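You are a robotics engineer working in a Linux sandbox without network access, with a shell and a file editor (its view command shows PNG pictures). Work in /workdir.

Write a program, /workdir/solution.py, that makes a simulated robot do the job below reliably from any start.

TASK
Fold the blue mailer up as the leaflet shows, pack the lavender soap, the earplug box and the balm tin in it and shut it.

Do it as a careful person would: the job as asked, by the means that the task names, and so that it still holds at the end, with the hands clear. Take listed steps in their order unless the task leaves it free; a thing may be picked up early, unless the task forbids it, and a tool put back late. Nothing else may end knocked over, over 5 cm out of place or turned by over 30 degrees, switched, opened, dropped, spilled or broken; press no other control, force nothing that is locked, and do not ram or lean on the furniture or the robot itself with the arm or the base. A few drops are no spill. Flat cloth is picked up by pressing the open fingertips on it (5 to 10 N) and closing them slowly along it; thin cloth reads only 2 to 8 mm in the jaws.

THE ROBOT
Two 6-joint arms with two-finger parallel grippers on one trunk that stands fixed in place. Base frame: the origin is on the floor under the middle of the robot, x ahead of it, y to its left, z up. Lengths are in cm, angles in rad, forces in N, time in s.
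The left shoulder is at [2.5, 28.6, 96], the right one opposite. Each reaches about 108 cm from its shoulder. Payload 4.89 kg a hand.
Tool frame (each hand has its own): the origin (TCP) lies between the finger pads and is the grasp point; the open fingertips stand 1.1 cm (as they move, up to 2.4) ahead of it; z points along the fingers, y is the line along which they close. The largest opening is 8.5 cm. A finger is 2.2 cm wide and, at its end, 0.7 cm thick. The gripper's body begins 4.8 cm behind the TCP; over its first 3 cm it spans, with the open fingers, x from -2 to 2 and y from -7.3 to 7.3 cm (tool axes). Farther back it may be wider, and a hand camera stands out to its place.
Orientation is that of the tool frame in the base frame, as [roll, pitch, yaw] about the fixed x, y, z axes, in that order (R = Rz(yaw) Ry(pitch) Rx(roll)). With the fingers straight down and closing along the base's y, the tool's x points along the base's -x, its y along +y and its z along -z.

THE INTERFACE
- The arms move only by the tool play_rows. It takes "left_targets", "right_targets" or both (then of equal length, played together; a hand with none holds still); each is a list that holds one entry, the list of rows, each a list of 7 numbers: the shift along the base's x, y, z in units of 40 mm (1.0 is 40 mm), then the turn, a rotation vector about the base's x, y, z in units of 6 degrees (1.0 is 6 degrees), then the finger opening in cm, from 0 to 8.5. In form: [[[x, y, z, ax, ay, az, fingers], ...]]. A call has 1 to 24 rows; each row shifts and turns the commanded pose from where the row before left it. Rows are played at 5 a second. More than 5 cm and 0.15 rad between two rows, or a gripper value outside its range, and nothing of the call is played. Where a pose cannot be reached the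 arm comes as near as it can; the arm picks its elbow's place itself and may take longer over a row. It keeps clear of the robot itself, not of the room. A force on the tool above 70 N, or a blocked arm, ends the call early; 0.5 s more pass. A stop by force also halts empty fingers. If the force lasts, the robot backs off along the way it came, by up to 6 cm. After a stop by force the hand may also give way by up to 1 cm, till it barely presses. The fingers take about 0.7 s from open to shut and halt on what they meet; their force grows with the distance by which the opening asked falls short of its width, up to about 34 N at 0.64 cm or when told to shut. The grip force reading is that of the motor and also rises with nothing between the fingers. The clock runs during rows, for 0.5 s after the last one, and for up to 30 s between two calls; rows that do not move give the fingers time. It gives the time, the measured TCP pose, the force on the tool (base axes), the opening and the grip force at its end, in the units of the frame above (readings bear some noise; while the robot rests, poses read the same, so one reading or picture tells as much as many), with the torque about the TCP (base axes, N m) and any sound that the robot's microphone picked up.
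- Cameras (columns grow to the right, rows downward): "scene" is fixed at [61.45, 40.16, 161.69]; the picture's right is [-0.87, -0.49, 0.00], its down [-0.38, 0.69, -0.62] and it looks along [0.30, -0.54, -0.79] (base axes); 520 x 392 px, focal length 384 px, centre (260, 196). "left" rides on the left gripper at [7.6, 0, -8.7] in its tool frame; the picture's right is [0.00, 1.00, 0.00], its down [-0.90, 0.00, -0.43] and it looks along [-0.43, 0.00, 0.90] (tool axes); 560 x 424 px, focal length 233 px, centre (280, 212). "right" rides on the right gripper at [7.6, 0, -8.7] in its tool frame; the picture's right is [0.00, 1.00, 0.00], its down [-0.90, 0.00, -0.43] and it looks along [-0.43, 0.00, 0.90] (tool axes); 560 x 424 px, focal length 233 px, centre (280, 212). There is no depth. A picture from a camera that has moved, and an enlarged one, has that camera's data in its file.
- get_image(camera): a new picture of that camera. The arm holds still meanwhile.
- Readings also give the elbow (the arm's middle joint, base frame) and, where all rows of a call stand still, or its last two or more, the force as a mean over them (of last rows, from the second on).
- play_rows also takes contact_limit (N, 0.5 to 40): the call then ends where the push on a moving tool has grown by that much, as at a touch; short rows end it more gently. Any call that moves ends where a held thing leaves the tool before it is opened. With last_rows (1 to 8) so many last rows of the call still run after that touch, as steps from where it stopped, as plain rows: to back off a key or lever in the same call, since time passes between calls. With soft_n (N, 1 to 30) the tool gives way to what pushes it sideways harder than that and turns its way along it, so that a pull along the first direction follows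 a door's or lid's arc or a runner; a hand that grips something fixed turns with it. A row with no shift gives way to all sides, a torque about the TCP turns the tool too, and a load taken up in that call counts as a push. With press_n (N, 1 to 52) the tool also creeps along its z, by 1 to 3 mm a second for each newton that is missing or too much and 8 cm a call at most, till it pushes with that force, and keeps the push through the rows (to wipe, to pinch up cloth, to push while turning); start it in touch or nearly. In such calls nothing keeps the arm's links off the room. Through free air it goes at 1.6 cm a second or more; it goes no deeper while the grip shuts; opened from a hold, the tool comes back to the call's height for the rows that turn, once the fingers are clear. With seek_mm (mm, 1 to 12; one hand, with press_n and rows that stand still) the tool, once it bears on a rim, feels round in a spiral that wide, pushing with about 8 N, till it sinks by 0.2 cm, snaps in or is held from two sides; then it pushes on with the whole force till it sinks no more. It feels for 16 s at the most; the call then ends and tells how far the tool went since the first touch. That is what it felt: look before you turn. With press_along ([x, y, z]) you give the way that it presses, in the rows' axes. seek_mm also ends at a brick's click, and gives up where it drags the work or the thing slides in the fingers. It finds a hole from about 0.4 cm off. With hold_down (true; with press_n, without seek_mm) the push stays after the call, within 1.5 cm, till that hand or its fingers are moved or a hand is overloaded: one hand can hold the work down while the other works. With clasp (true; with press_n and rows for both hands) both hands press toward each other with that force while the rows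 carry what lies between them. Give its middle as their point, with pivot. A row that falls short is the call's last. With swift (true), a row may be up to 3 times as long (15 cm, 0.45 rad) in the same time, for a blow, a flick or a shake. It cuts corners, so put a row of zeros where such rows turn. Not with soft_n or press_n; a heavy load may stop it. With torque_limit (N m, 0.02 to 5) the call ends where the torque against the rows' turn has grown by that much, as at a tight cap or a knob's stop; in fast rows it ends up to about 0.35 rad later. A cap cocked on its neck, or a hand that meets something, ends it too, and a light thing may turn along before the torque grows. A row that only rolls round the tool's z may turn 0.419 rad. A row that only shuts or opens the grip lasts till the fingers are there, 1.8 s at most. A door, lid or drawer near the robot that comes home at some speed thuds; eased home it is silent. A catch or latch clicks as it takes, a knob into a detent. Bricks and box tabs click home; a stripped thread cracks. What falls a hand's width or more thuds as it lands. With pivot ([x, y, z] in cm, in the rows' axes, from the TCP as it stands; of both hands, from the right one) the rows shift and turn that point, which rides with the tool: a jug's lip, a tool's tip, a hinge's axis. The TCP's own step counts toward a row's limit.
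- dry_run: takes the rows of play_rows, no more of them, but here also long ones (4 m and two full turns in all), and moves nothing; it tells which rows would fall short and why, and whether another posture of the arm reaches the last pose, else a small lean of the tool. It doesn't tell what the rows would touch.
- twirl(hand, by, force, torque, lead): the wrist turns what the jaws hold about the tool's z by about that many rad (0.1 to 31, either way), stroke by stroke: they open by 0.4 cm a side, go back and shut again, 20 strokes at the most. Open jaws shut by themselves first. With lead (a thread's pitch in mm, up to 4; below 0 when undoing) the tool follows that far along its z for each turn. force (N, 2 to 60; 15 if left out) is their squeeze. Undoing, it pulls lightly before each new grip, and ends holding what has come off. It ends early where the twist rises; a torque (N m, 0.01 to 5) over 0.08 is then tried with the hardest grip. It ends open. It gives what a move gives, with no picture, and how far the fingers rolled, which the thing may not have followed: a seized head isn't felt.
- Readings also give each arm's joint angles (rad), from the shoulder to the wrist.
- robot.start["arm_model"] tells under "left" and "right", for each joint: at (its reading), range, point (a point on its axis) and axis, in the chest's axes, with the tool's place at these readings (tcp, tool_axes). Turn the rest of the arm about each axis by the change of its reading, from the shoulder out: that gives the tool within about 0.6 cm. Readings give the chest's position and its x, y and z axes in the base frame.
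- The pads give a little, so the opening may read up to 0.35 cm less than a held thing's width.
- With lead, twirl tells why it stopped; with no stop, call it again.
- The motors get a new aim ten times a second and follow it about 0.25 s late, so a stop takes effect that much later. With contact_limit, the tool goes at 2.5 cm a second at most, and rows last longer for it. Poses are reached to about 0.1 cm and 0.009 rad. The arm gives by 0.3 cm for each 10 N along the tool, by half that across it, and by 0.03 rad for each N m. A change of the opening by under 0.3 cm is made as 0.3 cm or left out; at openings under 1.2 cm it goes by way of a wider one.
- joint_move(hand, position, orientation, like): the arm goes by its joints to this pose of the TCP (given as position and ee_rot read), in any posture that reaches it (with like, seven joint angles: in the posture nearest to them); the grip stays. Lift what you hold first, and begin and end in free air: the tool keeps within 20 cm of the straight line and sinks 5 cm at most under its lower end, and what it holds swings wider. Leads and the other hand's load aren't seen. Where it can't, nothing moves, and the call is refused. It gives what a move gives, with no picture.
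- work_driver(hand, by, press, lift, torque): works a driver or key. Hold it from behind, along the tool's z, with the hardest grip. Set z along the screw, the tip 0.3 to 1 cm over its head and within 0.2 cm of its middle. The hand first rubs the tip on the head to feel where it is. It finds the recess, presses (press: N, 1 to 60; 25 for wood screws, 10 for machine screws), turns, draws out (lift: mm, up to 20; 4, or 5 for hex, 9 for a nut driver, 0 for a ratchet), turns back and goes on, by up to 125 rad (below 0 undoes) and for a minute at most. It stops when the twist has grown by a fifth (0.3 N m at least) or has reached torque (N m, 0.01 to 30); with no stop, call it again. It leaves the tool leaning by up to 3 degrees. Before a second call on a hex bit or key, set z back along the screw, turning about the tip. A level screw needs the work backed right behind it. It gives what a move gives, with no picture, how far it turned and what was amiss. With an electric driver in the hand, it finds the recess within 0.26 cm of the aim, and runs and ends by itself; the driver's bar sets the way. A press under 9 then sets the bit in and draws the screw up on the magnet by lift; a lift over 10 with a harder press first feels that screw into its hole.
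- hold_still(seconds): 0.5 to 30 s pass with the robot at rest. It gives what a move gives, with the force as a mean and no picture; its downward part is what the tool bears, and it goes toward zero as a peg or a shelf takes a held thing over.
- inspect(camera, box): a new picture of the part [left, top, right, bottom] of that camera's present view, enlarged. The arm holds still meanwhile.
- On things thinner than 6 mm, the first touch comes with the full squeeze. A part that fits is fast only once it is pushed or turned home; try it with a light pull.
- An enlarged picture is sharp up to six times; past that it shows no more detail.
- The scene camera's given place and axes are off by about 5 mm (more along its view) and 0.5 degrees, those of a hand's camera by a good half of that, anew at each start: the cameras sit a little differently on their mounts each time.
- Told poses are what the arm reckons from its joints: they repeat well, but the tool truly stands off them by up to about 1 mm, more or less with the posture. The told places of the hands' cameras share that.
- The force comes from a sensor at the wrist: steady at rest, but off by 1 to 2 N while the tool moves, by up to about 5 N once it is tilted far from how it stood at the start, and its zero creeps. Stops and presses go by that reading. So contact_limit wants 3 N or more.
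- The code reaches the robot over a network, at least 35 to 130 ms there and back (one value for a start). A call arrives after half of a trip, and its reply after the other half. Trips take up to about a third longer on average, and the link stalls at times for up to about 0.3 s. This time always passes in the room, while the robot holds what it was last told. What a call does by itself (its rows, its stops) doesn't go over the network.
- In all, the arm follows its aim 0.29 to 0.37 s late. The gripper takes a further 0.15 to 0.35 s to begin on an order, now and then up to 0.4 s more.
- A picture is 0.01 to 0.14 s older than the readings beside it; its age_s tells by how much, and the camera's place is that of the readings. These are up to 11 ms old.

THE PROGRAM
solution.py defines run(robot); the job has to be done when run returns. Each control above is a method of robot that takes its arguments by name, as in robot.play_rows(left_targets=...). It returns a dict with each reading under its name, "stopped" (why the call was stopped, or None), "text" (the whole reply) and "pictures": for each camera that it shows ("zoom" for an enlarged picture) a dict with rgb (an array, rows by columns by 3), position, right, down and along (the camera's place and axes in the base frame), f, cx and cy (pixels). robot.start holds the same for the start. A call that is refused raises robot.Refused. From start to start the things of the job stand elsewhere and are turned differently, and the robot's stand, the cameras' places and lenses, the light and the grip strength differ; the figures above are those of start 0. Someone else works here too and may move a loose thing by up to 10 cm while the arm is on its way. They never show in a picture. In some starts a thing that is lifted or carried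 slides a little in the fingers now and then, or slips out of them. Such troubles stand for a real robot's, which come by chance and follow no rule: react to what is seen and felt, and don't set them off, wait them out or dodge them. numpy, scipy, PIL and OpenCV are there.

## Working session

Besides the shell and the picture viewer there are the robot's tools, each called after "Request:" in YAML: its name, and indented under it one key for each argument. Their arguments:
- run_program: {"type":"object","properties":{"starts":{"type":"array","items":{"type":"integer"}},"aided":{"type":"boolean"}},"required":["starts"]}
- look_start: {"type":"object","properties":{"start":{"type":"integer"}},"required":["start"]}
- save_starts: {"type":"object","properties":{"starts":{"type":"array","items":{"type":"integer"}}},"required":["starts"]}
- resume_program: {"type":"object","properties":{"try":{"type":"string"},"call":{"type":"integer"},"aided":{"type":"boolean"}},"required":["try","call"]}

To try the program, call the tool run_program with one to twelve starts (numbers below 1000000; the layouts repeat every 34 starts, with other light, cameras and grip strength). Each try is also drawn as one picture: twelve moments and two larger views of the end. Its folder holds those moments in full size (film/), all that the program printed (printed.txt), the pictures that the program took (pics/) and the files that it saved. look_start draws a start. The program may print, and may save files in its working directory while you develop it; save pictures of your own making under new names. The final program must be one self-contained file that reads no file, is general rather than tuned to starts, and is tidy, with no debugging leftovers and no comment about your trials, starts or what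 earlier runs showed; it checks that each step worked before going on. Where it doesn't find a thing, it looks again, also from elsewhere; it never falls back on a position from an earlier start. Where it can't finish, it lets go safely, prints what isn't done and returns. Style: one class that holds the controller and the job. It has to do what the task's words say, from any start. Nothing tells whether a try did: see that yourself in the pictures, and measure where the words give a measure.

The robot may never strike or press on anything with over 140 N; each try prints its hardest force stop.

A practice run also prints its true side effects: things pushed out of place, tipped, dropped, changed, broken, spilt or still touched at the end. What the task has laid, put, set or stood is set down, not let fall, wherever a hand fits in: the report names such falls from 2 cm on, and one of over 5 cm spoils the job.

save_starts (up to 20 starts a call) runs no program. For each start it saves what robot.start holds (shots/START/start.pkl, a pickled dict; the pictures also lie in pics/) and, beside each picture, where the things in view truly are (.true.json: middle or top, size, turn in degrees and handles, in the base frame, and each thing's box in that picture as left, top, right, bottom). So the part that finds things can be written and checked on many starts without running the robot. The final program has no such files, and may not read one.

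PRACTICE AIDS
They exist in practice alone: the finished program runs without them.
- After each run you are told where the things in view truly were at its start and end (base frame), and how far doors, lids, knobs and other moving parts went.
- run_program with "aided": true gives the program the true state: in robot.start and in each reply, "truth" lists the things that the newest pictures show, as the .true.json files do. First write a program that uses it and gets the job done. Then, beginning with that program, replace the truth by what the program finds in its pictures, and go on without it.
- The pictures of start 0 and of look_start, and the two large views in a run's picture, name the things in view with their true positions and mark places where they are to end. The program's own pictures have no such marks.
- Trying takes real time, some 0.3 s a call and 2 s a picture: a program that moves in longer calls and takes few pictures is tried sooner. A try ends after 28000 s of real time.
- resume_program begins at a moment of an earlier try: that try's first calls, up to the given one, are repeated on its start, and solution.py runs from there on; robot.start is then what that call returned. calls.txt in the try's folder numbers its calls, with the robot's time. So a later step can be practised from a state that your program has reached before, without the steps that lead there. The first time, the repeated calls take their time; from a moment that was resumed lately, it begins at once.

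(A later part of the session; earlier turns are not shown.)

```bash
cd /workdir && ls && ls dev dev/src && wc -l dev/src/* && cat dev/mk2.sh && cat dev/src/a_head.py
```

```text
dev
pics
runs
shots
solution.py
start0
view
dev:
edges.json
fake.py
fake2.py
lib.py
lib2.py
looks.py
mk.sh
mk2.sh
mosaic.py
off.py
p.sh
reach.py
res.sh
sheet.py
shots.py
src
src_037
src_042
state.py
steps.py
steps_v1.py
sum.sh
t.py
util.py
v.py
wrap.py

dev/src:
a_head.py
b_control.py
c_sight.py
d_job.py
  252 dev/src/a_head.py
  183 dev/src/b_control.py
  214 dev/src/c_sight.py
  675 dev/src/d_job.py
 1324 total
#!/bin/bash
cd /workdir; cat dev/src/[a-d]_*.py dev/wrap.py - > solution.py
"""Folds the blue mailer, packs the soap, the earplug box and the balm tin in it and shuts it.

Lengths are in cm, angles in degrees. The mailer's frame has its origin on the table under the middle
of the base: u runs from the front wall to the back wall, v to the left, z up. A hand's pose is
(position of the TCP, rotation, opening) in the robot's base frame.

The blank is folded with its front overhanging the table's edge, where a finger can get under the card.
The card springs back, so each crease is bent well past the angle at which it is to stay.
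"""
import itertools
import re
from functools import partial

import cv2
import numpy as np
from scipy.optimize import least_squares
from scipy.spatial.distance import cdist
from scipy.spatial.transform import Rotation

SIDE = {"left": 1, "right": -1}
OTHER = {"left": "right", "right": "left"}
UP = np.array([0.0, 0.0, 1.0])
FINGERS_DOWN = np.diag([-1.0, 1.0, -1.0])
OPEN = 8.5
TRIES = 3  # of each step

TABLE_HEIGHT = 74.0
CARD = 0.3
FOLDING_INSET = 3.1  # of the base's middle from the table's edge
PACKING_INSET = 8.0
MAT = 10.0  # the side of a square under each of the goods that covers its mat

# In the order of packing. Each has a white label on top, in a border of its own hue that is as much
# greener than grey as its tint tells.
GOODS = {
    "lavender soap": {"size": (7.0, 4.8, 1.8), "label": (6.1, 4.0), "round": False, "hue": 270, "tint": -0.25},
    "earplug box": {"size": (5.6, 3.6, 1.7), "label": (4.9, 2.95), "round": False, "hue": 28, "tint": 0.02},
    "balm tin": {"size": (4.3, 4.3, 1.7), "label": (3.45, 3.45), "round": True, "hue": 130, "tint": 0.22},
}


def blank_panels():
    """Gives each panel of the flat blank: its parent, a point on its crease, the way out and its outline."""
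    def whole(half):
        return half + [(u, -v) for u, v in reversed(half)]

    def strip(near, far, half_near, half_far):
        return [(-half_near, near), (half_near, near), (half_far, far), (-half_far, far)]

    ear = [(5.45, 8.05), (12.6, 8.05), (12.5, 10.3), (11.1, 12.75), (5.9, 12.75), (5.5, 12.4)]
    wing = [(13.1, 7.3), (22.2, 7.3), (19.85, 14.05), (17.4, 14.05), (15.8, 12.6), (14.8, 11.5), (13.8, 9.9),
            (13.3, 8.6)]
    panels = {
        "base": (None, (0, 0), (1, 0), whole([(-5.15, 8.3), (5.15, 8.3)])),
        "front wall": ("base", (-5.15, 0), (-1, 0),
                       whole([(-11.85, 0.3), (-12.3, 0.9), (-12.85, 1.05), (-12.85, 8.05), (-5.15, 8.05)])),
        "back wall": ("base", (5.15, 0), (1, 0), whole([(5.15, 8.05), (12.9, 8.05)])),
        "lid": ("back wall", (12.9, 0), (1, 0), whole([(12.9, 7.3), (22.85, 7.3)])),
        "flap": ("lid", (22.85, 0), (1, 0),
                 whole([(22.85, 6.8), (27.6, 6.8), (28.7, 6.47), (29.62, 5.55), (29.95, 4.4)])),
    }
    for side, k in SIDE.items():
        for name, parent, crease, outline in [
            ("front ear", "front wall", 8.05, [(-u, v) for u, v in ear]),
            ("back ear", "back wall", 8.05, ear),
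            ("wing", "lid", 7.3, wing),
            ("outer wall", "base", 8.3, strip(8.3, 16.1, 5.3, 5.3)),
            ("wall top", f"{side} outer wall", 16.1, strip(16.1, 16.7, 4.95, 4.95)),
            ("inner wall", f"{side} wall top", 16.7, strip(16.7, 24.25, 4.95, 4.6)),
        ]:
            panels[f"{side} {name}"] = (parent, (0, k * crease), (0, k), [(u, k * v) for u, v in outline])
    return panels


PANELS = blank_panels()
SIDE_PANELS = ("outer wall", "wall top", "inner wall", "front ear", "back ear")


def blank_samples():
    """Gives the corners, points along the outer rims and points within the faces, as rows (panel, u, v, ...).

    A rim's row also holds the way out of its panel."""
    corners, rims, faces = [], [], []
    for index, (parent, _, away, outline) in enumerate(PANELS.values()):
        outline = np.float32(outline)
        sense = np.sign(cv2.contourArea(outline, oriented=True))
        corners += [(index, *corner) for corner in outline]
        for a, b in zip(outline, np.roll(outline, -1, axis=0)):
            length = np.linalg.norm(b - a)
            out = sense * np.array([b[1] - a[1], a[0] - b[0]]) / length
            count = 0 if parent and out @ away < -0.999 else int(length / 0.7)
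            rims += [(index, *(a + (b - a) * (i + 0.5) / count), *out) for i in range(count)]
        grid = [np.arange(low + 0.8, high, 2.0) for low, high in zip(outline.min(0), outline.max(0))]
        faces += [(index, u, v) for u, v in itertools.product(*grid)
                  if cv2.pointPolygonTest(outline, (float(u), float(v)), False) > 0]
    return np.array(corners), np.array(rims), np.array(faces)


CORNERS, RIMS, FACES = blank_samples()


def vec(*values):
    return np.array(values, float)


def unit(vector):
    return np.asarray(vector, float) / np.linalg.norm(vector)


def sind(angle):
    return np.sin(np.radians(angle))


def cosd(angle):
    return np.cos(np.radians(angle))


def wrap(angle, period=360):
    return (angle + period / 2) % period - period / 2


def span(start, end, count):
    """Gives even steps from start, which is left out, to end."""
    return np.linspace(start, end, count + 1)[1:]


def turned(rotation_vector):
    return Rotation.from_rotvec(rotation_vector, degrees=True).as_matrix()


def turn_between(before, after):
    return Rotation.from_matrix(after @ before.T).as_rotvec(degrees=True)


def orient(lean=(0, 0), yaw=0):
    """Gives the rotation of a hand whose body leans toward +x and +y; at yaw 0 its camera faces the robot."""
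    return turned([-lean[1], lean[0], 0]) @ turned(yaw * UP) @ FINGERS_DOWN


def lean_and_yaw(rotation):
    body = -rotation[:, 2]
    level = max(np.hypot(body[0], body[1]), 1e-9)
    lean = body[:2] / level * np.degrees(np.arctan2(level, body[2]))
    rest = orient(lean).T @ rotation
    return lean, -np.degrees(np.arctan2(rest[1, 0], rest[0, 0]))


def finger_reach(opening):
    """Gives how far the fingertips stand ahead of the TCP."""
    return np.sqrt(5.75 ** 2 - (opening / 2 - 0.57) ** 2) - 3.32


def box_gap(points, place, size):
    """Gives how near points come to a rectangle of that size at an x, y and yaw; below 0 if within it."""
    beyond = np.abs((points - place[:2]) @ turned(place[2] * UP)[:2, :2]) - vec(*size[:2]) / 2
    return np.min(np.linalg.norm(np.maximum(beyond, 0), axis=1) + np.minimum(beyond.max(axis=1), 0))


def arm_posture(hand, position, rotation):
    """Gives the places of the arm's joints for a pose, the yaw that they add up to and whether the pose is in easy reach."""
    k = SIDE[hand]
    shoulder, z = vec(6, 42 * k, 96), rotation[:, 2]
    wrist = position - 24.2 * z
    x, y, _ = wrist - shoulder
    heading = np.degrees(np.arctan2(y, x) + np.arcsin(13.4 * k / np.hypot(x, y)))
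    ahead, across = vec(cosd(heading), sind(heading), 0), vec(-sind(heading), cosd(heading), 0)
    link = unit(np.cross(z, across))
    knuckle = wrist - 10 * link
    out, up = (knuckle - shoulder) @ ahead, knuckle[2] - shoulder[2]
    bend = np.arccos(np.clip((out ** 2 + up ** 2 - 42.5 ** 2 - 39.2 ** 2) / (2 * 42.5 * 39.2), -1, 1))
    lift = np.arctan2(out, up) - np.arctan2(39.2 * np.sin(bend), 42.5 + 39.2 * np.cos(bend))
    elbow = shoulder + 42.5 * (np.sin(lift) * ahead + np.cos(lift) * UP)
    roll = np.degrees(np.arctan2(-rotation[:, 0] @ np.cross(z, link), -rotation[:, 0] @ link))
    easy = np.hypot(out, up) < 81.4 and bend < 2.66 and knuckle[0] > 22.5 and abs(z @ across) < 0.97 and abs(roll) < 172
    aside = 13.4 * k * across
    return {"forearm": [wrist, knuckle, knuckle + aside, elbow], "upper arm": [shoulder - aside, elbow - aside],
            "yaw": heading - roll, "easy": easy}


def arm_spheres(hand, pose):
    """Gives rows (x, y, z, radius) that cover the fingers (the first ten), the hand and the arm."""
    position, rotation, opening = pose
    tip, half = finger_reach(opening), opening / 2
    finger = [(half + 0.4, tip - 0.9, 1.1), (half + 0.7, tip - 2.6, 1.3), (half + 1.2, tip - 4.5, 1.7),
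              (3 + half / 2, -4.2, 2), (4.6, -6.3, 2.2)]
    body = [(0, -8.5, 4), (0, -12, 4.4), (0, -16, 4.4), (0, -20, 4.8), (8, -9.2, 2.2), (5, -11, 1.5), (-4.5, -10.5, 2.2)]
    spheres = np.array([(0, k * y, z, r) for k in (1, -1) for y, z, r in finger] + [(x, 0, z, r) for x, z, r in body])
    spheres[:, :3] = position + spheres[:, :3] @ rotation.T
    posture = arm_posture(hand, position, rotation)
    joints = posture["forearm"]
    forearm = [(*(a + (b - a) * i / count), 5 if i else 5.8)
               for a, b, count in zip(joints, joints[1:], (2, 2, 7)) for i in range(count)]
    upper_arm = [(*point, 8) for point in np.linspace(*posture["upper arm"], 8)]
    return np.vstack([spheres, forearm, upper_arm])


def sphere_gap(these, those):
    return np.min(cdist(these[:, :3], those[:, :3]) - these[:, 3:] - those[:, 3])


def project(picture, points):
    """Gives the columns and rows at which points show in a picture."""
    local = (points - picture["position"]) @ picture["axes"]
    depth = np.maximum(local[..., 2:], 1e-3)
    return picture["f"] * local[..., :2] / depth + picture["centre"]


def on_level(picture, pixels, z):
    """Gives the x and y at which pixels' rays meet a level plane."""
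    rays = np.c_[(pixels - picture["centre"]) / picture["f"], np.ones(len(pixels))] @ picture["axes"].T
    return picture["position"][:2] + rays[:, :2] * (z - picture["position"][2]) / np.minimum(rays[:, 2:], -1e-3)


def sample(image, pixels, outside=0.0):
    """Gives an image's values at an array (m, n, 2) of places between its pixels."""
    pixels = np.float32(np.clip(pixels, -1e4, 1e4))
    return cv2.remap(image, pixels[..., 0], pixels[..., 1], cv2.INTER_LINEAR, borderValue=outside)


def panel_frames(place, table, angles):
    """Gives the rotations and shifts that take each panel from the flat blank to the base frame."""
    frames = {None: (turned(place[2] * UP), vec(place[0], place[1], table + CARD / 2))}
    for (name, (parent, crease, out, _)), angle in zip(PANELS.items(), angles):
        rotation, shift = frames[parent]
        crease, out = vec(*crease, 0), vec(*out, 0)
        along = vec(out[1], -out[0], 0)
        fold = (np.outer(along, along) + np.outer(cosd(angle) * out + sind(angle) * UP, out)
                + np.outer(cosd(angle) * UP - sind(angle) * out, UP))
        frames[name] = (rotation @ fold, shift + rotation @ (crease - fold @ crease))
    return tuple(np.array([frames[name][i] for name in PANELS]) for i in (0, 1))


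def panel_points(frames, samples, eye):
    """Gives where rows (panel, u, v) lie, each on the face of its panel that is turned to the eye."""
    rotations, shifts = (part[samples[:, 0].astype(int)] for part in frames)
    points = shifts + rotations[:, :, 0] * samples[:, 1:2] + rotations[:, :, 1] * samples[:, 2:3]
    normals = rotations[:, :, 2]
    return points + normals * CARD / 2 * np.sign(np.sum((eye - points) * normals, axis=1, keepdims=True))


def silhouette(picture, frames):
    mask = np.zeros(picture["card"].shape, np.float32)
    points = panel_points(frames, CORNERS, picture["position"])
    ahead = (points - picture["position"]) @ picture["axes"][:, 2] > 1
    pixels = project(picture, points)
    for index in range(len(PANELS)):
        own = CORNERS[:, 0] == index
        if ahead[own].all():
            cv2.fillPoly(mask, [np.int32(pixels[own] * 8)], 1.0, shift=3)
    return mask
```

```bash
cd /workdir && cat dev/src/b_control.py && cat dev/src/c_sight.py
```

```text
class MailerJob:
    """Holds the arms' controller, what is known of the table and the mailer, and the steps of the job.

    A step that finds something amiss raises RuntimeError."""

    def __init__(self, robot):
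        self.robot = robot
        self.reading = dict(robot.start)
        self.aim = {hand: self.pose(hand) for hand in SIDE}
        self.mounts = {hand: np.zeros(6) for hand in SIDE}  # each camera's shift and turn on its mount
        self.table = TABLE_HEIGHT
        self.edge = 0.0
        self.place = np.zeros(3)  # the mailer's x, y and turn
        self.angles = dict.fromkeys(PANELS, 0.0)
        self.goods = {}  # x, y, top and yaw of those that were seen on the table
        self.stack = CARD  # the height to which the tray is filled
        self.clicks = 0

    # ----- Control -----

    def call(self, control, **arguments):
        reply = getattr(self.robot, control)(**arguments)
        self.reading.update(reply)
        self.clicks += len(re.findall(r"heard:.*click", reply["text"]))
        return reply

    def wait(self, seconds):
        self.call("hold_still", seconds=seconds)

    def pose(self, hand):
        rotation = Rotation.from_euler("xyz", self.reading[f"{hand}_ee_rot"]).as_matrix()
        return vec(*self.reading[f"{hand}_position"]), rotation, float(np.clip(self.width(hand), 0, OPEN))

    def width(self, hand):
        return self.reading[f"{hand}_gripper_width"]

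    def press(self, hand):
        """Gives the force with which the hand bears down."""
        return self.reading[f"{hand}_ft_force"][2]

    def tips(self, point, lean=(0, 0), yaw=0, opening=0, face=None, rim=None, rotation=None, place=None):
        """Gives the pose that has the middle of the fingertips at a point of the mailer's frame.

        With face, a normal, the fingers are shifted along it till they just touch the plane through the
        point; rim, a direction and a distance, tells where that plane ends."""
        rotation = orient(lean, yaw) if rotation is None else rotation
        point = vec(*point)
        if face is not None:
            back = np.arange(0, 5.01 if rim else 0.7, 0.1)
            half = opening / 2 + np.interp(back, [0, 0.55, 0.6, 3, 5], [0.75, 0.75, 1.4, 1.45, 3.2])
            hull = np.vstack([np.c_[0 * back + x, k * half, -back] for x in (-1.1, 1.1) for k in (-1, 1)]) @ rotation.T
            if rim:
                hull = hull[hull @ rim[0] <= rim[1]]
            point = point - unit(face) * (hull @ unit(face)).min()
        x, y, turn = self.place if place is None else place
        axes = turned(turn * UP)
        tip = vec(x, y, self.table) + axes @ point
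        return tip - axes @ rotation[:, 2] * finger_reach(opening), axes @ rotation, opening

    def inner_pad(self, hand, point, lean, opening):
        """Gives the pose in which the finger nearer to the mailer's middle has its pad's end at the point."""
        rotation = orient(lean)
        return self.tips(vec(*point) + SIDE[hand] * rotation[:, 1] * opening / 2, lean, opening=opening)

    @staticmethod
    def rows_through(starts, paths, step):
        """Cuts the hands' paths into poses a row apart, with yaws that keep the wrists inside their range."""
        def coordinates(hand, pose):
            lean, yaw = lean_and_yaw(pose[1])
            about = arm_posture(hand, *pose[:2])["yaw"]
            return np.r_[pose[0], lean, about + wrap(yaw - about)]

        rows = [{hand: starts[hand] for hand in paths}]
        for index in range(max(map(len, paths.values()))):
            goals = {hand: path[min(index, len(path) - 1)] for hand, path in paths.items()}
            legs = {hand: (coordinates(hand, rows[-1][hand]), coordinates(hand, goals[hand])) for hand in paths}
            count = 1
            for a, b in legs.values():
                turn = np.linalg.norm(turn_between(orient(a[3:5], a[5]), orient(*np.split(a + (b - a) / 10, [3, 5])[1:])))
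                count = max(count, int(np.ceil(max(np.linalg.norm((b - a)[:3]) / step, 10 * turn / 7.3) - 1e-6)))
            for share in span(0, 1, count):
                between = {hand: a + (b - a) * share for hand, (a, b) in legs.items()}
                rows.append({hand: (c[:3], orient(c[3:5], c[5]), goals[hand][2]) for hand, c in between.items()})
        return rows

    def check_clear(self, poses):
        """Refuses poses that are out of reach, or bring an arm against the table or the other arm."""
        spheres = {hand: arm_spheres(hand, pose) for hand, pose in {**self.aim, **poses}.items()}
        for hand, pose in poses.items():
            x, _, z, radius = spheres[hand][13:].T
            if not arm_posture(hand, *pose[:2])["easy"]:
                raise RuntimeError(f"the {hand} arm can't reach there")
            if np.min(np.hypot(np.maximum(self.edge - x, 0), np.maximum(z - self.table, 0)) - radius) < 1:
                raise RuntimeError(f"the {hand} arm would meet the table")
        if sphere_gap(*spheres.values()) < -0.5:
            raise RuntimeError("the arms would meet")

    def passes_mailer(self, hand, path):
        """Tells whether a path lies in the hand's reach and keeps well off the mailer."""
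        frames = panel_frames(self.place, self.table, self.angles.values())
        card = np.pad(panel_points(frames, np.vstack([RIMS[:, :3], FACES]), 1000 * UP), ((0, 0), (0, 1)))
        poses = (row[hand] for row in self.rows_through({hand: path[0]}, {hand: path}, 2))
        return all(arm_posture(hand, *pose[:2])["easy"] and sphere_gap(arm_spheres(hand, pose), card) > 1.2
                   for pose in poses)

    def move(self, paths, step=4.5, touch=None):
        """Takes each hand in paths through its list of poses, by at most step a row.

        With touch the move ends where the push has grown by that force."""
        for hand in paths:
            unloaded = np.linalg.norm(self.reading[f"{hand}_ft_force"]) < 5
            if unloaded and np.linalg.norm(self.aim[hand][0] - self.pose(hand)[0]) > 0.3:
                self.resync(hand)
        rows = self.rows_through(self.aim, paths, step)
        for poses in rows[1:]:
            self.check_clear(poses)
        for first in range(0, len(rows) - 1, 24):
            part = rows[first:first + 25]
            arguments = {"contact_limit": touch} if touch else {}
            for hand in paths:
                arguments[f"{hand}_targets"] = [[
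                    np.r_[(b[hand][0] - a[hand][0]) / 4, turn_between(a[hand][1], b[hand][1]) / 6, b[hand][2]].tolist()
                    for a, b in zip(part, part[1:])]]
            reply = self.call("play_rows", **arguments)
            self.aim.update(part[-1])
            if reply["stopped"] or "out of reach" in reply["text"]:
                for hand in paths:
                    self.resync(hand)
                lost_hold = re.search(r"row (\d+).*left the tool", str(reply["stopped"]))
                if lost_hold:  # as happens whenever card comes out from between the fingers
                    rest = rows[min(first + int(lost_hold[1]), len(rows) - 1):]
                    self.move({hand: [poses[hand] for poses in rest] for hand in paths}, step, touch)
                elif not (touch and reply["stopped"]):
                    raise RuntimeError(f"a move ended early: {reply['stopped'] or 'out of reach'}")
                return

    def resync(self, hand):
        """Aims on from where the hand is, as the robot does after a stop."""
        self.aim[hand] = (*self.pose(hand)[:2], self.aim[hand][2])

    def push(self, hand, path, step=1.0, limit=12):
        """Takes a hand along a path among the card and gives up where it jams."""
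        self.move({hand: path}, step, touch=limit)
        if self.reading["stopped"]:
            raise RuntimeError(f"the {hand} hand is held up")

    def grip(self, hand, opening):
        """Opens or shuts the fingers where they are; gives their width."""
        self.move({hand: [(*self.aim[hand][:2], opening)] * 5})
        return self.width(hand)

    def lookout(self, hand):
        """Gives a pose beside and above the mailer from which the hand's camera sees all of it."""
        k = SIDE[hand]
        return self.tips((-2, k * 26, 24), (0, k * 55), k * 90, place=(*self.place[:2], 0))

    def holds_good(self, hand):
        return self.reading[f"{hand}_grip_force"] > 2 and max(3, self.aim[hand][2] + 0.17) < self.width(hand) < 7.5

    def bear_down(self, hand, pose):
        """Lowers a hand onto the card to hold it down."""
        free = self.press(hand)
        self.move({hand: [pose]}, 0.5)
        self.note("held")
        if self.press(hand) - free < 4:
            raise RuntimeError(f"the {hand} hand finds nothing to hold down")

    def withdraw(self, hand):
        """Sets down what a hand carries, lets go, backs it out along its fingers and takes it to its lookout."""
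        position, rotation, opening = self.aim[hand]
        if np.linalg.norm(position - self.lookout(hand)[0]) < 1:
            return
        if self.holds_good(hand):
            self.move({hand: [(vec(*position[:2], self.table + 1.5), rotation, opening)]}, 0.4, touch=3)
        opening = min(OPEN, self.width(hand) + 1.2) if self.width(hand) > 0.15 else 0
        self.grip(hand, opening)
        position = self.aim[hand][0]
        back = position - 7 * rotation[:, 2]
        if not arm_posture(hand, back, rotation)["easy"]:
            back = position + 7 * UP
        self.move({hand: [(back, rotation, opening)]}, 2)
        self.move({hand: [(vec(*back[:2], max(back[2], self.table + 20)), rotation, opening), self.lookout(hand)]}, 3)

    # ----- Sight -----

    def picture(self, camera):
        """Takes a picture and marks its pixels: 1 for blue card, -1 for other things, 0 where an arm is."""
        shot = self.call("get_image", camera=camera)["pictures"][camera]
        rgb = np.float32(shot["rgb"])
        axes = np.column_stack([shot["right"], shot["down"], shot["along"]])
        told = {"camera": camera, "told": (vec(*shot["position"]), axes), "rgb": rgb, "f": shot["f"],
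                "centre": vec(shot["cx"], shot["cy"]) - 0.5}
        picture = self.mounted(told, self.mounts)
        height, width = rgb.shape[:2]
        pixels = np.dstack(np.meshgrid(np.arange(1.5, width, 4), np.arange(1.5, height, 4)))
        rays = np.dstack([(pixels - picture["centre"]) / picture["f"], np.ones(pixels.shape[:2])]) @ axes.T
        rays /= np.linalg.norm(rays, axis=2, keepdims=True)
        spheres = np.vstack([arm_spheres(hand, self.pose(hand)) for hand in SIDE])
        centres, radii = spheres[:, :3] - picture["position"], 1.1 * spheres[:, 3] + 0.2
        tangents = np.sum(centres ** 2, axis=1) - radii ** 2
        hidden = ((rays @ centres.T > np.sqrt(np.abs(tangents))) & (tangents > 10)).any(axis=2)
        picture["free"] = cv2.resize(np.float32(~hidden), (width, height), interpolation=cv2.INTER_NEAREST)
        red, _, blue = cv2.split(cv2.GaussianBlur(rgb, (0, 0), 0.7))
        picture["tint"] = blue - red
        picture["card"] = np.clip((np.log((blue + 4) / (red + 4)) - 0.33) / 0.1, -1, 1) * picture["free"]
        return picture

    def pictures_from(self, poses):
        self.move({hand: [pose] for hand, pose in poses.items()})
        return [self.picture(hand) for hand in poses]

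    @staticmethod
    def mounted(picture, mounts):
        """Gives the picture with its camera's place put right for how the camera sits on its mount."""
        position, axes = picture["told"]
        mount = mounts.get(picture["camera"], np.zeros(6))
        return {**picture, "position": position + axes @ mount[:3], "axes": axes @ turned(mount[3:])}

    def search(self, pictures, reach, sweep):
        """Moves the mailer's model, by up to reach and sweep, to where most of it lies on blue card."""
        body = panel_points(panel_frames((0, 0, 0), self.table, self.angles.values()), FACES, 1000 * UP)[::2]
        for step in (4.0, 1.5, 0.5):
            shifts = np.arange(-reach, reach + 0.01, step)
            shifts = np.array([(x, y, 0) for x in shifts for y in shifts]) + vec(*self.place[:2], 0)
            found = []
            for turn in self.place[2] + np.arange(-sweep, sweep + 0.01, 3 * step):
                points = (body @ turned(turn * UP).T)[None] + shifts[:, None]
                scores = sum(sample(picture["card"], project(picture, points)).sum(axis=1) for picture in pictures)
                found.append((scores.max(), *shifts[scores.argmax(), :2], wrap(turn)))
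            self.place = vec(*max(found)[1:])
            reach, sweep = 1.5 * step, 4.5 * step

    def scan(self, pictures, name):
        """Turns one panel of the model to where it covers the most blue card and the least else."""
        def score(angle):
            frames = panel_frames(self.place, self.table, {**self.angles, name: angle}.values())
            covered = sum(np.vdot(silhouette(picture, frames), picture["card"]) for picture in pictures)
            return covered - 0.7 * abs(angle - self.angles[name])

        self.angles[name] = max([self.angles[name], *np.arange(0.0, 121, 5)], key=score)

    @staticmethod
    def match_rims(picture, frames, reach):
        """Looks for the card's rim within reach pixels of the model's outline.

        Gives the rim samples that were found, their pixels and normals, and how many should have shown."""
        points = panel_points(frames, RIMS, picture["position"])
        rotations = frames[0][RIMS[:, 0].astype(int)]
        outward = rotations[:, :, 0] * RIMS[:, 3:4] + rotations[:, :, 1] * RIMS[:, 4:5]
        pixels = project(picture, points)
        along = project(picture, points + 0.1 * np.cross(rotations[:, :, 2], outward)) - pixels
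        normals = along[:, ::-1] * (1, -1) / (np.linalg.norm(along, axis=1, keepdims=True) + 1e-9)
        normals *= np.sign(np.sum(normals * (project(picture, points + 0.1 * outward) - pixels), axis=1, keepdims=True))

        def across(image, offsets):
            return sample(image, pixels[:, None] + normals[:, None] * np.array(offsets)[:, None])

        model = silhouette(picture, frames)
        rays = points - picture["position"]
        edge_on = np.abs(np.sum(rays * rotations[:, :, 2], axis=1)) < 0.13 * np.linalg.norm(rays, axis=1)
        due = ((across(model, [2.5, 4.5]).max(axis=1) < 0.3) & (across(model, [-2, -3.5]).min(axis=1) > 0.7)
               & (across(picture["free"], [-4, 4]).min(axis=1) > 0.5) & ~edge_on)
        offsets = np.arange(-reach, reach + 0.01, 0.25)
        drop = across(picture["tint"], offsets - 0.75) - across(picture["tint"], offsets + 0.75)
        rim = (across(picture["card"], offsets - 2) > 0.3) & (across(picture["card"], offsets + 2) < -0.3)
        best = np.argmax(np.where(rim, drop * (1 - 0.3 * np.abs(offsets) / reach), 0), axis=1)
        found = due & rim[np.arange(len(best)), best] & (np.abs(offsets[best]) < reach)
        return RIMS[found], (pixels + normals * offsets[best, None])[found], normals[found], due.sum()

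    def fit(self, pictures, loose=(), calibrate=False):
        """Fits the mailer's place and folds, and the cameras' mounts if asked, to the card's rims.

        Gives the share of the model's outline that lies on a rim."""
        def unpack(values):
            return panel_frames(values[:3], self.table, values[3:-12]), dict(zip(SIDE, values[-12:].reshape(2, 6)))

        def state(change):
            values = start.copy()
            values[free] += change * spread[free]
            return values

        def errors(change):
            frames, mounts = unpack(state(change))
            parts = [change]
            for picture, (rims, pixels, normals, _) in zip(pictures, matches):
                view = self.mounted(picture, mounts)
                off = np.sum((project(view, panel_points(frames, rims, view["position"])) - pixels) * normals, axis=1)
                parts.append(off / (1 + (3 * off / reach) ** 2) ** 0.25)
            return np.concatenate(parts)

        start = np.r_[self.place, list(self.angles.values()), np.ravel(list(self.mounts.values()))]
        folds = [20 if name in loose else 2 if self.angles[name] else 0 for name in PANELS]
        spread = np.r_[3, 3, 10, folds, np.full(12, 0.2 if calibrate else 0)]
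        free = spread > 0
        change = np.zeros(free.sum())
        for reach in (12, 6, 3, 2):
            frames, mounts = unpack(state(change))
            matches = [self.match_rims(self.mounted(picture, mounts), frames, reach) for picture in pictures]
            change = least_squares(errors, change, max_nfev=8).x
        values = state(change)
        self.place, self.mounts = values[:3], unpack(values)[1]
        self.angles.update({name: angle for name, angle in zip(PANELS, values[3:-12]) if name in loose})
        return sum(len(match[0]) for match in matches) / max(30, sum(match[3] for match in matches))

    def look(self, hands=tuple(SIDE), loose=(), more=()):
        """Finds the mailer, and the angles of the loose panels, from these hands' lookouts and in more pictures."""
        for _ in range(3):
            pictures = [*self.pictures_from({hand: self.lookout(hand) for hand in hands}), *more]
            more, expected = (), (self.place, dict(self.angles))
            for reach in (0, 14):
                self.place, self.angles = expected[0], dict(expected[1])
                if reach:
                    self.search(pictures, reach, 40)
                for name in loose:
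                    self.scan(pictures, name)
                if self.fit(pictures, loose) > 0.7:
                    return
        raise RuntimeError("the mailer isn't seen as it should be")

    def confirm(self, hands):
        """Makes sure, just before these hands set to, that the mailer is still as it was seen."""
        frames = panel_frames(self.place, self.table, self.angles.values())
        matches = [self.match_rims(self.picture(hand), frames, 7) for hand in hands]
        self.note("confirm %d/%d" % (sum(len(match[0]) for match in matches), sum(match[3] for match in matches)))
        if sum(len(match[0]) for match in matches) < 0.72 * sum(match[3] for match in matches):
            raise RuntimeError("the mailer has been moved")

    def expect(self, panel, least):
        if self.angles[panel] < least:
            raise RuntimeError(f"the {panel} has sprung back to {self.angles[panel]:.0f} degrees")

    def find_edge(self, pictures):
        """Finds where, going ahead, the grey floor gives way to the wooden table."""
        xs = np.arange(self.place[0] - 30, self.place[0] - 3, 0.05)
        strip = np.dstack(np.broadcast_arrays(xs[None], self.place[1] + np.arange(-25, 25, 0.5)[:, None], self.table))
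        rises = []
        for picture in pictures:
            pixels = project(picture, strip)
            red, _, blue = cv2.split(sample(picture["rgb"], pixels))
            warmth = np.where(sample(picture["card"], pixels) < -0.9, np.log((red + 4) / (blue + 4)), np.nan)
            rises.append(np.nan_to_num(np.clip(warmth[:, 10:] - warmth[:, :-10], -0.5, 0.5)))
        rise = np.vstack(rises).mean(axis=0)
        if rise.max() < 0.04:
            raise RuntimeError("the table's edge isn't seen")
        self.edge = np.average(xs[5:-5], weights=np.maximum(rise - 0.7 * rise.max(), 0))

    def find_good(self, name, pictures, top=2.6):
        """Finds one of the goods by its label or, if that is face down, by its colour.

        Gives its x, y and yaw for a top that high over the table, or None."""
        good, found = GOODS[name], [(1.0, None)]
        for picture in pictures:
            rgb = cv2.GaussianBlur(picture["rgb"], (0, 0), 0.6)
            hue, saturation, _ = cv2.split(cv2.cvtColor(rgb, cv2.COLOR_RGB2HSV))
            own = np.abs(wrap(hue - good["hue"])) < 25
            masks = [(rgb.min(axis=2) > level, good["label"]) for level in range(70, 250, 15)]
            masks += [(own & (saturation > level), good["size"][:2]) for level in (0.3, 0.45, 0.6, 0.7)]
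            for mask, size in masks:
                for contour in cv2.findContours(np.uint8(mask), cv2.RETR_LIST, cv2.CHAIN_APPROX_NONE)[0]:
                    if not 25 < len(contour) < 900:
                        continue
                    pixels = contour[:, 0].astype(float)
                    outline = cv2.convexHull(np.float32(on_level(picture, pixels, self.table + top)))
                    (x, y), sides, yaw = cv2.minAreaRect(outline)
                    misfit = np.abs(np.log((vec(max(sides), min(sides)) + 0.12) / size)).sum() / 0.35
                    if misfit > 1 or not self.edge - 3 < x < self.edge + 48:
                        continue
                    fill = cv2.contourArea(outline) / np.prod(sides)
                    solid = cv2.contourArea(contour) / max(cv2.contourArea(cv2.convexHull(contour)), 1)
                    misfit += abs(fill - (0.8 if good["round"] else 0.96)) / 0.25 + max(0, 0.9 - solid) / 0.1
                    middle = pixels.mean(axis=0)
                    within, border = (np.median(sample(rgb, (middle + scale * (pixels - middle))[None])[0], axis=0)
                                      for scale in (0.8, 1.14))
                    if size == good["label"]:
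                        tint = 1 - (border[0] + border[2]) / (2 * border[1] + 1)
                        misfit += abs(np.clip(tint, -0.25, 0.22) - good["tint"]) / 0.3
                        misfit += max(0, 0.82 - within.min() / within.max()) / 0.1
                        misfit += max(0, border.min() / within.min() - 0.8) / 0.1
                    else:
                        misfit += 0.4 + (not mask[int(middle[1]), int(middle[0])])
                    found.append((misfit, vec(x, y, wrap(yaw + 90 * (sides[1] > sides[0]), 180))))
        self.dev_found = found
        return min(found, key=lambda candidate: candidate[0])[1]

    def over_table(self, aside, x=78):
        """Gives poses from which the hands look straight down on the table, that far to the mailer's sides."""
        return {hand: self.tips((0, k * aside, 28), (-3, k * 5), place=(x, self.place[1], 0)) for hand, k in SIDE.items()}

    def hunt(self, name):
        """Looks all over the table for one of the goods."""
        for aside, x in ((33, 78), (24, 66), (45, 66), (45, 82), (24, 78)):
            seen = self.find_good(name, self.pictures_from(self.over_table(aside, x)))
            if seen is not None:
                self.goods[name] = seen
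                return
        raise RuntimeError(f"the {name} isn't seen")
```

```bash
cd /workdir && sed -n 1,340p dev/src/d_job.py
```

```text
    # ----- Bringing the blank to the table's edge -----

    def survey(self):
        """Finds the blank, the table's edge and the goods, and learns how the hands' cameras sit."""
        self.place = vec(78, -10, 0)
        self.search([self.picture(camera) for camera in ("scene", *SIDE)], 44, 180)
        square = (*self.place[:2], 0)
        slanting = {hand: self.tips((-3, k * 14, 25), (-8, k * 20), -k * 90, place=square) for hand, k in SIDE.items()}
        pictures = self.pictures_from(slanting) + self.pictures_from(self.over_table(33))
        pictures += self.pictures_from({hand: self.lookout(hand) for hand in SIDE})
        self.search(pictures, 12, 24)
        if self.fit(pictures, calibrate=True) < 0.7:
            raise RuntimeError("the blank isn't seen")
        pictures = [self.mounted(picture, self.mounts) for picture in pictures]
        self.find_edge(pictures[-2:])
        for name in GOODS:
            self.goods[name] = self.find_good(name, pictures)
            if self.goods[name] is None:
                self.hunt(name)
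                self.look()

    def free_place(self, inset, outline, room, margin):
        """Gives a place that far in from the table's edge, as well between the arms as the goods allow.

        The outline keeps off their mats on the way there, and the room for the hands a margin off the goods."""
        def laid(points, place):
            return place[:2] + np.array(points) @ turned(place[2] * UP)[:2, :2].T

        def cost(place):
            swept = np.vstack([laid(outline, self.place + (place - self.place) * share) for share in span(0, 1.1, 8)])
            total = abs(place[1] + 4) + 0.5 * abs(place[1] - self.place[1]) + max(0, -24 - place[1])
            for name, good in self.goods.items():
                if GOODS[name]["round"]:
                    mat = np.linalg.norm(swept - good[:2], axis=1).min() - 0.67 * MAT
                else:
                    mat = box_gap(swept, good, (MAT, MAT))
                crowding = max(0, margin - box_gap(laid(room, place), good, GOODS[name]["size"]))
                total += 8 * max(0, 1 - mat) + 30 * crowding / margin ** 0.7
            return total

        return min((vec(self.edge + inset, y, 0) for y in np.arange(-34, 4.1)), key=cost)

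    def slide_to_edge(self):
        """Drags the blank under two fingertips till its front overhangs the table's edge."""
        def fingers(height, place):
            unturn = turned(-place[2] * UP)
            return {hand: self.tips((2, 12 * k, height), face=UP, rotation=unturn @ orient((-10, 20 * k)), place=place)
                    for hand, k in SIDE.items()}

        def path(stops):
            return {hand: [fingers(*stop)[hand] for stop in stops] for hand in SIDE}

        if abs(self.place[0] - self.edge - FOLDING_INSET) < 0.7 and abs(self.place[2]) < 3:
            return
        room = [*itertools.product((5, 8, 11), range(-24, 25, 2)), *itertools.product((24, 28), range(-15, 0, 2))]
        goal = self.free_place(FOLDING_INSET, RIMS[:, 1:3], room, 1)
        for _ in range(6):
            way = goal - self.place
            if np.all(np.abs(way) < (0.35, 1.5, 1.5)):
                return
            end = self.place + 1.17 * way  # the fingertips creep over the card
            self.move(path([(8, self.place)]))
            self.confirm(SIDE)
            self.move(path([(1.2, self.place)]))
            self.move(path([(-0.25, self.place)]), 0.5)
            self.move(path([(-0.25, self.place + (end - self.place) * share) for share in span(0, 1, 10)]), 2.5)
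            self.move(path([(6, end)]))
            self.place = goal
            self.look()
        raise RuntimeError("the blank doesn't follow the fingers")

    # ----- Folding the tray -----

    def raise_back_wall(self):
        """The left hand tips the blank over the edge, so that the right one gets under the lid and lifts it."""
        def holder(height):
            return self.tips((0.3, 0, height), (-54, 0), opening=OPEN, face=UP)

        def tipper(height):
            swing = np.clip(-1.6 * (self.place[1] + 16), 0, 28)  # keeps the wrist off the other arm
            rotation = turned(-swing * UP) @ orient((-54, 0))
            return self.tips((-9.7 - 3 * sind(swing), 0, height), opening=OPEN, face=UP, rotation=rotation)

        def slider(v, height):
            return self.tips((26, v, height), (0, -52), -90, face=UP)

        def lifter(angle, aside=0):
            def between(*values):
                return np.interp(angle, [60, 100, 118, 128], values)

            face, radius, v = vec(sind(angle), 0, -cosd(angle)), between(20, 20, 11, 6.3), between(4.8, 4.2, 2, 1)
            point = vec(5.15 + radius * cosd(angle), -v - aside, 0.15 + radius * sind(angle)) + 0.15 * face
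            lean = between(0, 8, 20, 20), -between(52, 45, 15, 10)
            return self.tips(point, lean, -90, face=face, rim=(vec(0, -1, 0), 6.8 - v))

        start = self.angles["back wall"] - 12
        if start < 5:
            self.slide_to_edge()
            self.move({"left": [tipper(8)], "right": [slider(-11, 8)]})
            self.confirm(SIDE)
            self.move({"left": [tipper(1.2)], "right": [slider(-10, 0.4)]})
            self.move({"left": [tipper(-1.1)]}, 0.6)
            self.move({"right": [slider(-5.6, 0.4)]}, 1.5)
            self.move({"left": [tipper(1.5), holder(1.5)]}, 2)
            start = 12
        else:
            self.move({"left": [tipper(10), holder(1.5)], "right": [lifter(start, 12), lifter(start)]})
        self.bear_down("left", holder(-0.9))
        self.move({"right": [lifter(angle) for angle in np.r_[span(start, 100, 12), span(100, 141, 14)]]}, 2.5)
        self.note("back wall over")
        self.wait(5)
        self.move({"right": [lifter(angle) for angle in (128, 118, 109, 100, 90, 80, 70, 60)] + [lifter(58, 12)]}, 4)
        self.move({"left": [holder(4), tipper(10)]})
        self.angles["back wall"] = 77
        self.look(loose=["back wall", "lid"])
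        self.expect("back wall", 62)

    def base_holder(self, height, u=0.0, lean=8):
        """Gives the pose in which the right hand holds the base and its side down with open fingers."""
        return self.tips((u, -8, height), (-lean, 0), opening=OPEN, face=UP)

    def raise_front_wall(self):
        """The left hand hooks under the overhanging front wall while the right one holds the base down."""
        def hook(angle):
            radius = np.interp(angle, [0, 55, 135], [7.1, 5.8, 6.3])
            out, face = vec(-cosd(angle), 0, sind(angle)), vec(-sind(angle), 0, -cosd(angle))
            lean = np.interp(angle, [0, 90, 135], [-38, -45, -25]), 20
            return self.tips(vec(-5.15, 3, 0.15) + radius * out + 0.15 * face, lean, face=face, rim=(out, 7.7 - radius))

        self.slide_to_edge()
        self.move({"right": [self.base_holder(14, -1, 0), self.base_holder(8, -1, 0)],
                   "left": [self.tips((-14, 10, 14), (-25, 20))]})
        self.confirm(SIDE)
        self.move({"right": [self.base_holder(1.5, 1.7, 0)]})
        self.move({"left": [self.tips((-14.8, 3, height), (-36, 20)) for height in (3, -3.2)]})
        self.bear_down("right", self.base_holder(-0.9, 1.7, 0))
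        self.move({"left": [hook(angle) for angle in np.r_[-12, span(-12, 132, 18), span(132, 141, 4)]]}, 1.5)
        self.note("front wall over")
        self.wait(5)
        self.move({"left": [hook(angle) for angle in span(141, 60, 6)] + [self.tips((-14, 10, 14), (-25, 20))]}, 3)
        self.move({"right": [self.base_holder(1.5, 1.7, 0), self.base_holder(14, -1, 0)]})
        self.angles["front wall"] = 78
        self.look(loose=["front wall"])
        self.expect("front wall", 62)

    def fold_ears(self, hand):
        """Sweeps the front and the back ear on the hand's side right round, so that they stay across."""
        k = SIDE[hand]

        def beside(u, v, height):
            return self.tips((u, k * v, height), (0, k * 54))

        def pusher(angle):
            out, inward = vec(0, k, 0), vec(-end * sind(wall), 0, 0)
            face = sind(angle) * out - cosd(angle) * inward
            point = vec(end * (5.15 + 1.3 * cosd(wall)), k * 8.05, 1.4) + 3.4 * (cosd(angle) * out + sind(angle) * inward)
            swing = np.interp(angle, [80, 150], [0, 12])
            return self.tips(point + 0.15 * face, 54 * vec(-end * sind(swing), k * cosd(swing)), k * end * swing, face=face)

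        for name, end in (("front", -1), ("back", 1)):
            wall = self.angles[f"{name} wall"]
            self.move({hand: [beside(end * 9.5, 17, 9), beside(end * 9.5, 12.5, 2), pusher(-20)]})
            self.move({hand: [pusher(angle) for angle in span(-20, 172, 16)]}, 1)
            self.note("ear over")
            self.wait(4)
            self.move({hand: [pusher(angle) for angle in span(172, 90, 5)] + [beside(0, 12, 2), beside(0, 18, 8)]}, 2)
            self.angles[f"{hand} {name} ear"] = 100

    def nudge_walls_in(self, hand):
        """Leaves the back wall as steep as its crease will hold it, and the front wall at the same slope."""
        k = SIDE[hand]

        def front(angle):
            point = (-5.3 - 6.3 * cosd(angle), k * 3, 6.3 * sind(angle))
            return self.tips(point, (-35, k * 25), face=(-sind(angle), 0, -cosd(angle)))

        def back(angle):
            point = (5.3 + 21.5 * cosd(angle), k * 4.5, 21.5 * sind(angle))
            return self.tips(point, (-8, k * 48), face=(sind(angle), 0, -cosd(angle)))

        self.move({hand: [self.tips((-11, k * 16, 12), (-20, k * 30)), front(50)]})
        self.move({hand: [front(angle) for angle in (62, 70, self.angles["back wall"] + 3)]}, 1)
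        self.move({hand: [front(60), self.tips((-8, k * 16, 14), (-20, k * 30)), self.tips((2, k * 18, 22), (-8, k * 48)),
                          self.tips((17, k * 14, 21), (-8, k * 48)), back(58)]})
        self.move({hand: [back(angle) for angle in (70, 85, 96)]}, 2)
        self.move({hand: [back(72), self.tips((13, k * 16, 22), (-8, k * 48)), self.tips((-2, k * 20, 20), (-10, k * 30))]})

    def ear_holder(self, height, opening=0.0, v=8.05):
        """Gives the pose in which the left hand has the tips of both left ears between its fingers."""
        return self.tips((0.1, v, height), (-8, 0), opening=opening)

    def hold_ears(self):
        """Pinches the left ears and draws them down, which pulls the front and back walls upright."""
        if self.width("left") > 0.15:
            return
        self.move({"left": [self.ear_holder(13, 4, 7.8)]}, 3)
        self.push("left", [self.ear_holder(1.4, 4, 7.8)], 0.5)
        self.note("round ears")
        self.move({"left": [self.ear_holder(1.4, opening) for opening in (2.5, 1.5)]})
        if not 0.15 < self.grip("left", 0) < 0.8:
            raise RuntimeError("the left ears aren't across")
        self.move({"left": [self.ear_holder(-0.5)]}, 0.3)
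        self.note("drawn down")
        self.angles.update({"front wall": 88, "back wall": 88, "left front ear": 91, "left back ear": 91})

    def fold_left_ears(self):
        self.slide_to_edge()
        self.move({"right": [self.base_holder(14), self.base_holder(9)]})
        self.confirm(["right"])
        self.move({"right": [self.base_holder(1.5)]})
        self.bear_down("right", self.base_holder(-0.9))
        self.fold_ears("left")
        self.nudge_walls_in("left")
        self.hold_ears()
        self.move({"right": [self.base_holder(3), self.base_holder(14)]})
        self.look(["right"])

    def fold_right_ears(self):
        self.hold_ears()
        self.fold_ears("right")
        self.look(["right"], ["right front ear", "right back ear"])
        self.expect("right front ear", 70)
        self.expect("right back ear", 70)
        self.angles.update({"right front ear": 99, "right back ear": 99})

    def overhangs(self, hand):
        """Tells whether there is room for a finger between the table's edge and the front corner of a side."""
        return -2.8 < self.tips((-4.5, SIDE[hand] * 14.5, 0))[0][0] - self.edge < -0.5

    def is_flat(self, hand):
        return self.angles[f"{hand} outer wall"] < 25

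    def raise_side(self, hand):
        """Hooks under the overhanging corner of a side and creases it, so that it stays half way up."""
        k = SIDE[hand]

        def hook(angle):
            face = vec(0, k * sind(angle), -cosd(angle))
            point = vec(-4.5, k * (8.3 + 6.3 * cosd(angle)), 0.15 + 6.3 * sind(angle)) + 0.15 * face
            lean = np.interp(angle, [30, 90], [-40, -30]), k * np.interp(angle, [0, 90], [20, 35])
            return self.tips(point, lean, face=face, rim=(vec(-1, 0, 0), 0.8))

        if not self.overhangs(hand):
            raise RuntimeError(f"the {hand} side doesn't overhang the table's edge")
        way_in = [self.tips((-8, k * 18, 14), (-25, k * 20)), self.tips((-7.5, k * 16, 6), (-30, k * 20))]
        self.move({hand: [*way_in, self.tips((-7.3, k * 14.5, -3), (-38, k * 20))]})
        self.move({hand: [hook(angle) for angle in np.r_[-6, span(-6, 15, 4), span(15, 90, 10)]]}, 1.5)
        self.note("side up")
        self.move({hand: [hook(angle) for angle in span(90, 32, 6)] + way_in[::-1]}, 3)
        self.angles[f"{hand} outer wall"] = 50
        self.look([hand], [f"{hand} outer wall"])
        self.expect(f"{hand} outer wall", 32)

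    def stand_side_up(self, hand):
        """Pushes a creased side upright from outside and opens the jaws over it."""
        k = SIDE[hand]

        def pusher(angle):
            out, face = vec(0, k * cosd(angle), sind(angle)), vec(0, k * sind(angle), -cosd(angle))
            lean = -5, k * np.interp(angle, [30, 88], [58, 22])
            return self.tips(vec(-1, k * 8.3, 0.15) + 12.6 * out + 0.15 * face, lean, face=face, rim=(out, 3.65))

        self.move({hand: [self.tips((-1, k * 26, 15), (-5, k * 55)), self.tips((-1, k * 25, 6), (-5, k * 58)), pusher(30)]}, 3)
        self.move({hand: [pusher(angle) for angle in span(30, 86, 12)]}, 1.5)
        self.move({hand: [self.inner_pad(hand, (-1, k * 9.9, 12.6), (-5, k * lean), opening)
                          for opening, lean in ((0, 20), (3.5, 8), (7, 0))]}, 2)
        self.note("stood up")

    def roll_in(self, hand):
        """Rolls an upright side's inner wall down over the ears and works its tab into the slot."""
        k, clicks = SIDE[hand], self.clicks

        def roller(angle):
            v = 8 - 4.7 * sind(angle) + np.interp(angle, [0, 90, 110, 120, 180], [1.6, 0.4, 0, 0, -0.45])
            point = -1, k * v, 8 + 4.7 * cosd(angle) + 0.3 * sind(angle)
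            return self.inner_pad(hand, point, (-5, 0), np.interp(angle, [90, 120, 150], [7, 5.3, 3.3]))

        def astride(height, opening):
            return self.tips((-1, k * (8.47 - max(opening, 0.9) / 2), height), (-5, 0), opening=opening)

        def set_side(*angles):
            self.angles.update({f"{hand} {name}": angle for name, angle in zip(SIDE_PANELS, angles)})

        self.push(hand, [roller(angle) for angle in span(0, 150, 18)], limit=20)
        self.note("rolled")
        set_side(90, 80, 100, 90, 90)
        closing = [(3, 3.3), (2, 3), (1.6, 2.5), (1.6, 2), (1.6, 1.5)]
        self.push(hand, [astride(*stop) for stop in closing for _ in range(3)], limit=30)
        for pinch in range(8):
            self.move({hand: [astride(1.6, 1.5)] * 4 + [astride(1.6, 0.3)] * 6})
            self.tab(hand, "pinched")
            if self.width(hand) < 1.06 or pinch % 3 == 2:  # pressed down before it is over its slot, the tab jams
                self.move({hand: [astride(1.6, 1.4)] * 4 + [astride(0.45, 1.4)]}, 0.4)
                self.tab(hand, "seated")
                self.move({hand: [astride(0.45, 0.3)] * 6})
                self.tab(hand, "squeezed")
                if self.clicks > clicks:
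                    set_side(90, 90, 90, 90, 90)
                    return
                self.grip(hand, 1.5)
        raise RuntimeError(f"the {hand} tab doesn't click")

    def lock_right_side(self):
        """Closes the right side while the left hand holds the front and back walls upright by their ears."""
        if self.is_flat("right") and self.width("left") < 0.15:
            self.slide_to_edge()
        self.hold_ears()
        if self.is_flat("right"):
            self.raise_side("right")
        self.stand_side_up("right")
        self.move({"left": [self.ear_holder(0.7)]}, 0.3)  # lets the walls back from under the wall's top
        self.note("eased")
        self.roll_in("right")

    def on_sides(self, hands, height, opening):
        """Gives a path of one pose for each hand, with its jaws astride its side wall."""
        return {hand: [self.tips((-1, 8 * SIDE[hand], height), (-8, 0), opening=opening)] for hand in hands}

    def take_sides(self, hands):
        """Grips the side walls from above; a hand may be on its wall already."""
        for hand in hands:
            if self.width(hand) > 0.5:
                self.grip(hand, 3)
            else:
                self.move(self.on_sides([hand], 13, 3))
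                self.confirm([hand])
            self.push(hand, self.on_sides([hand], 4, 3)[hand], 0.5)
            if not 0.6 < self.grip(hand, 0) < 1.4:
                raise RuntimeError(f"the {hand} wall isn't between the fingers")

    def lock_left_side(self):
        """Closes the left side while the right hand holds the tray by its right wall."""
        self.withdraw("left")
        if self.width("right") < 0.5:
            self.take_sides(["right"])
        self.look(["left"])
        if self.is_flat("left"):
            if not self.overhangs("left"):
                self.take_sides(["right"])
                self.place = vec(self.edge + FOLDING_INSET, self.place[1], 0)
```

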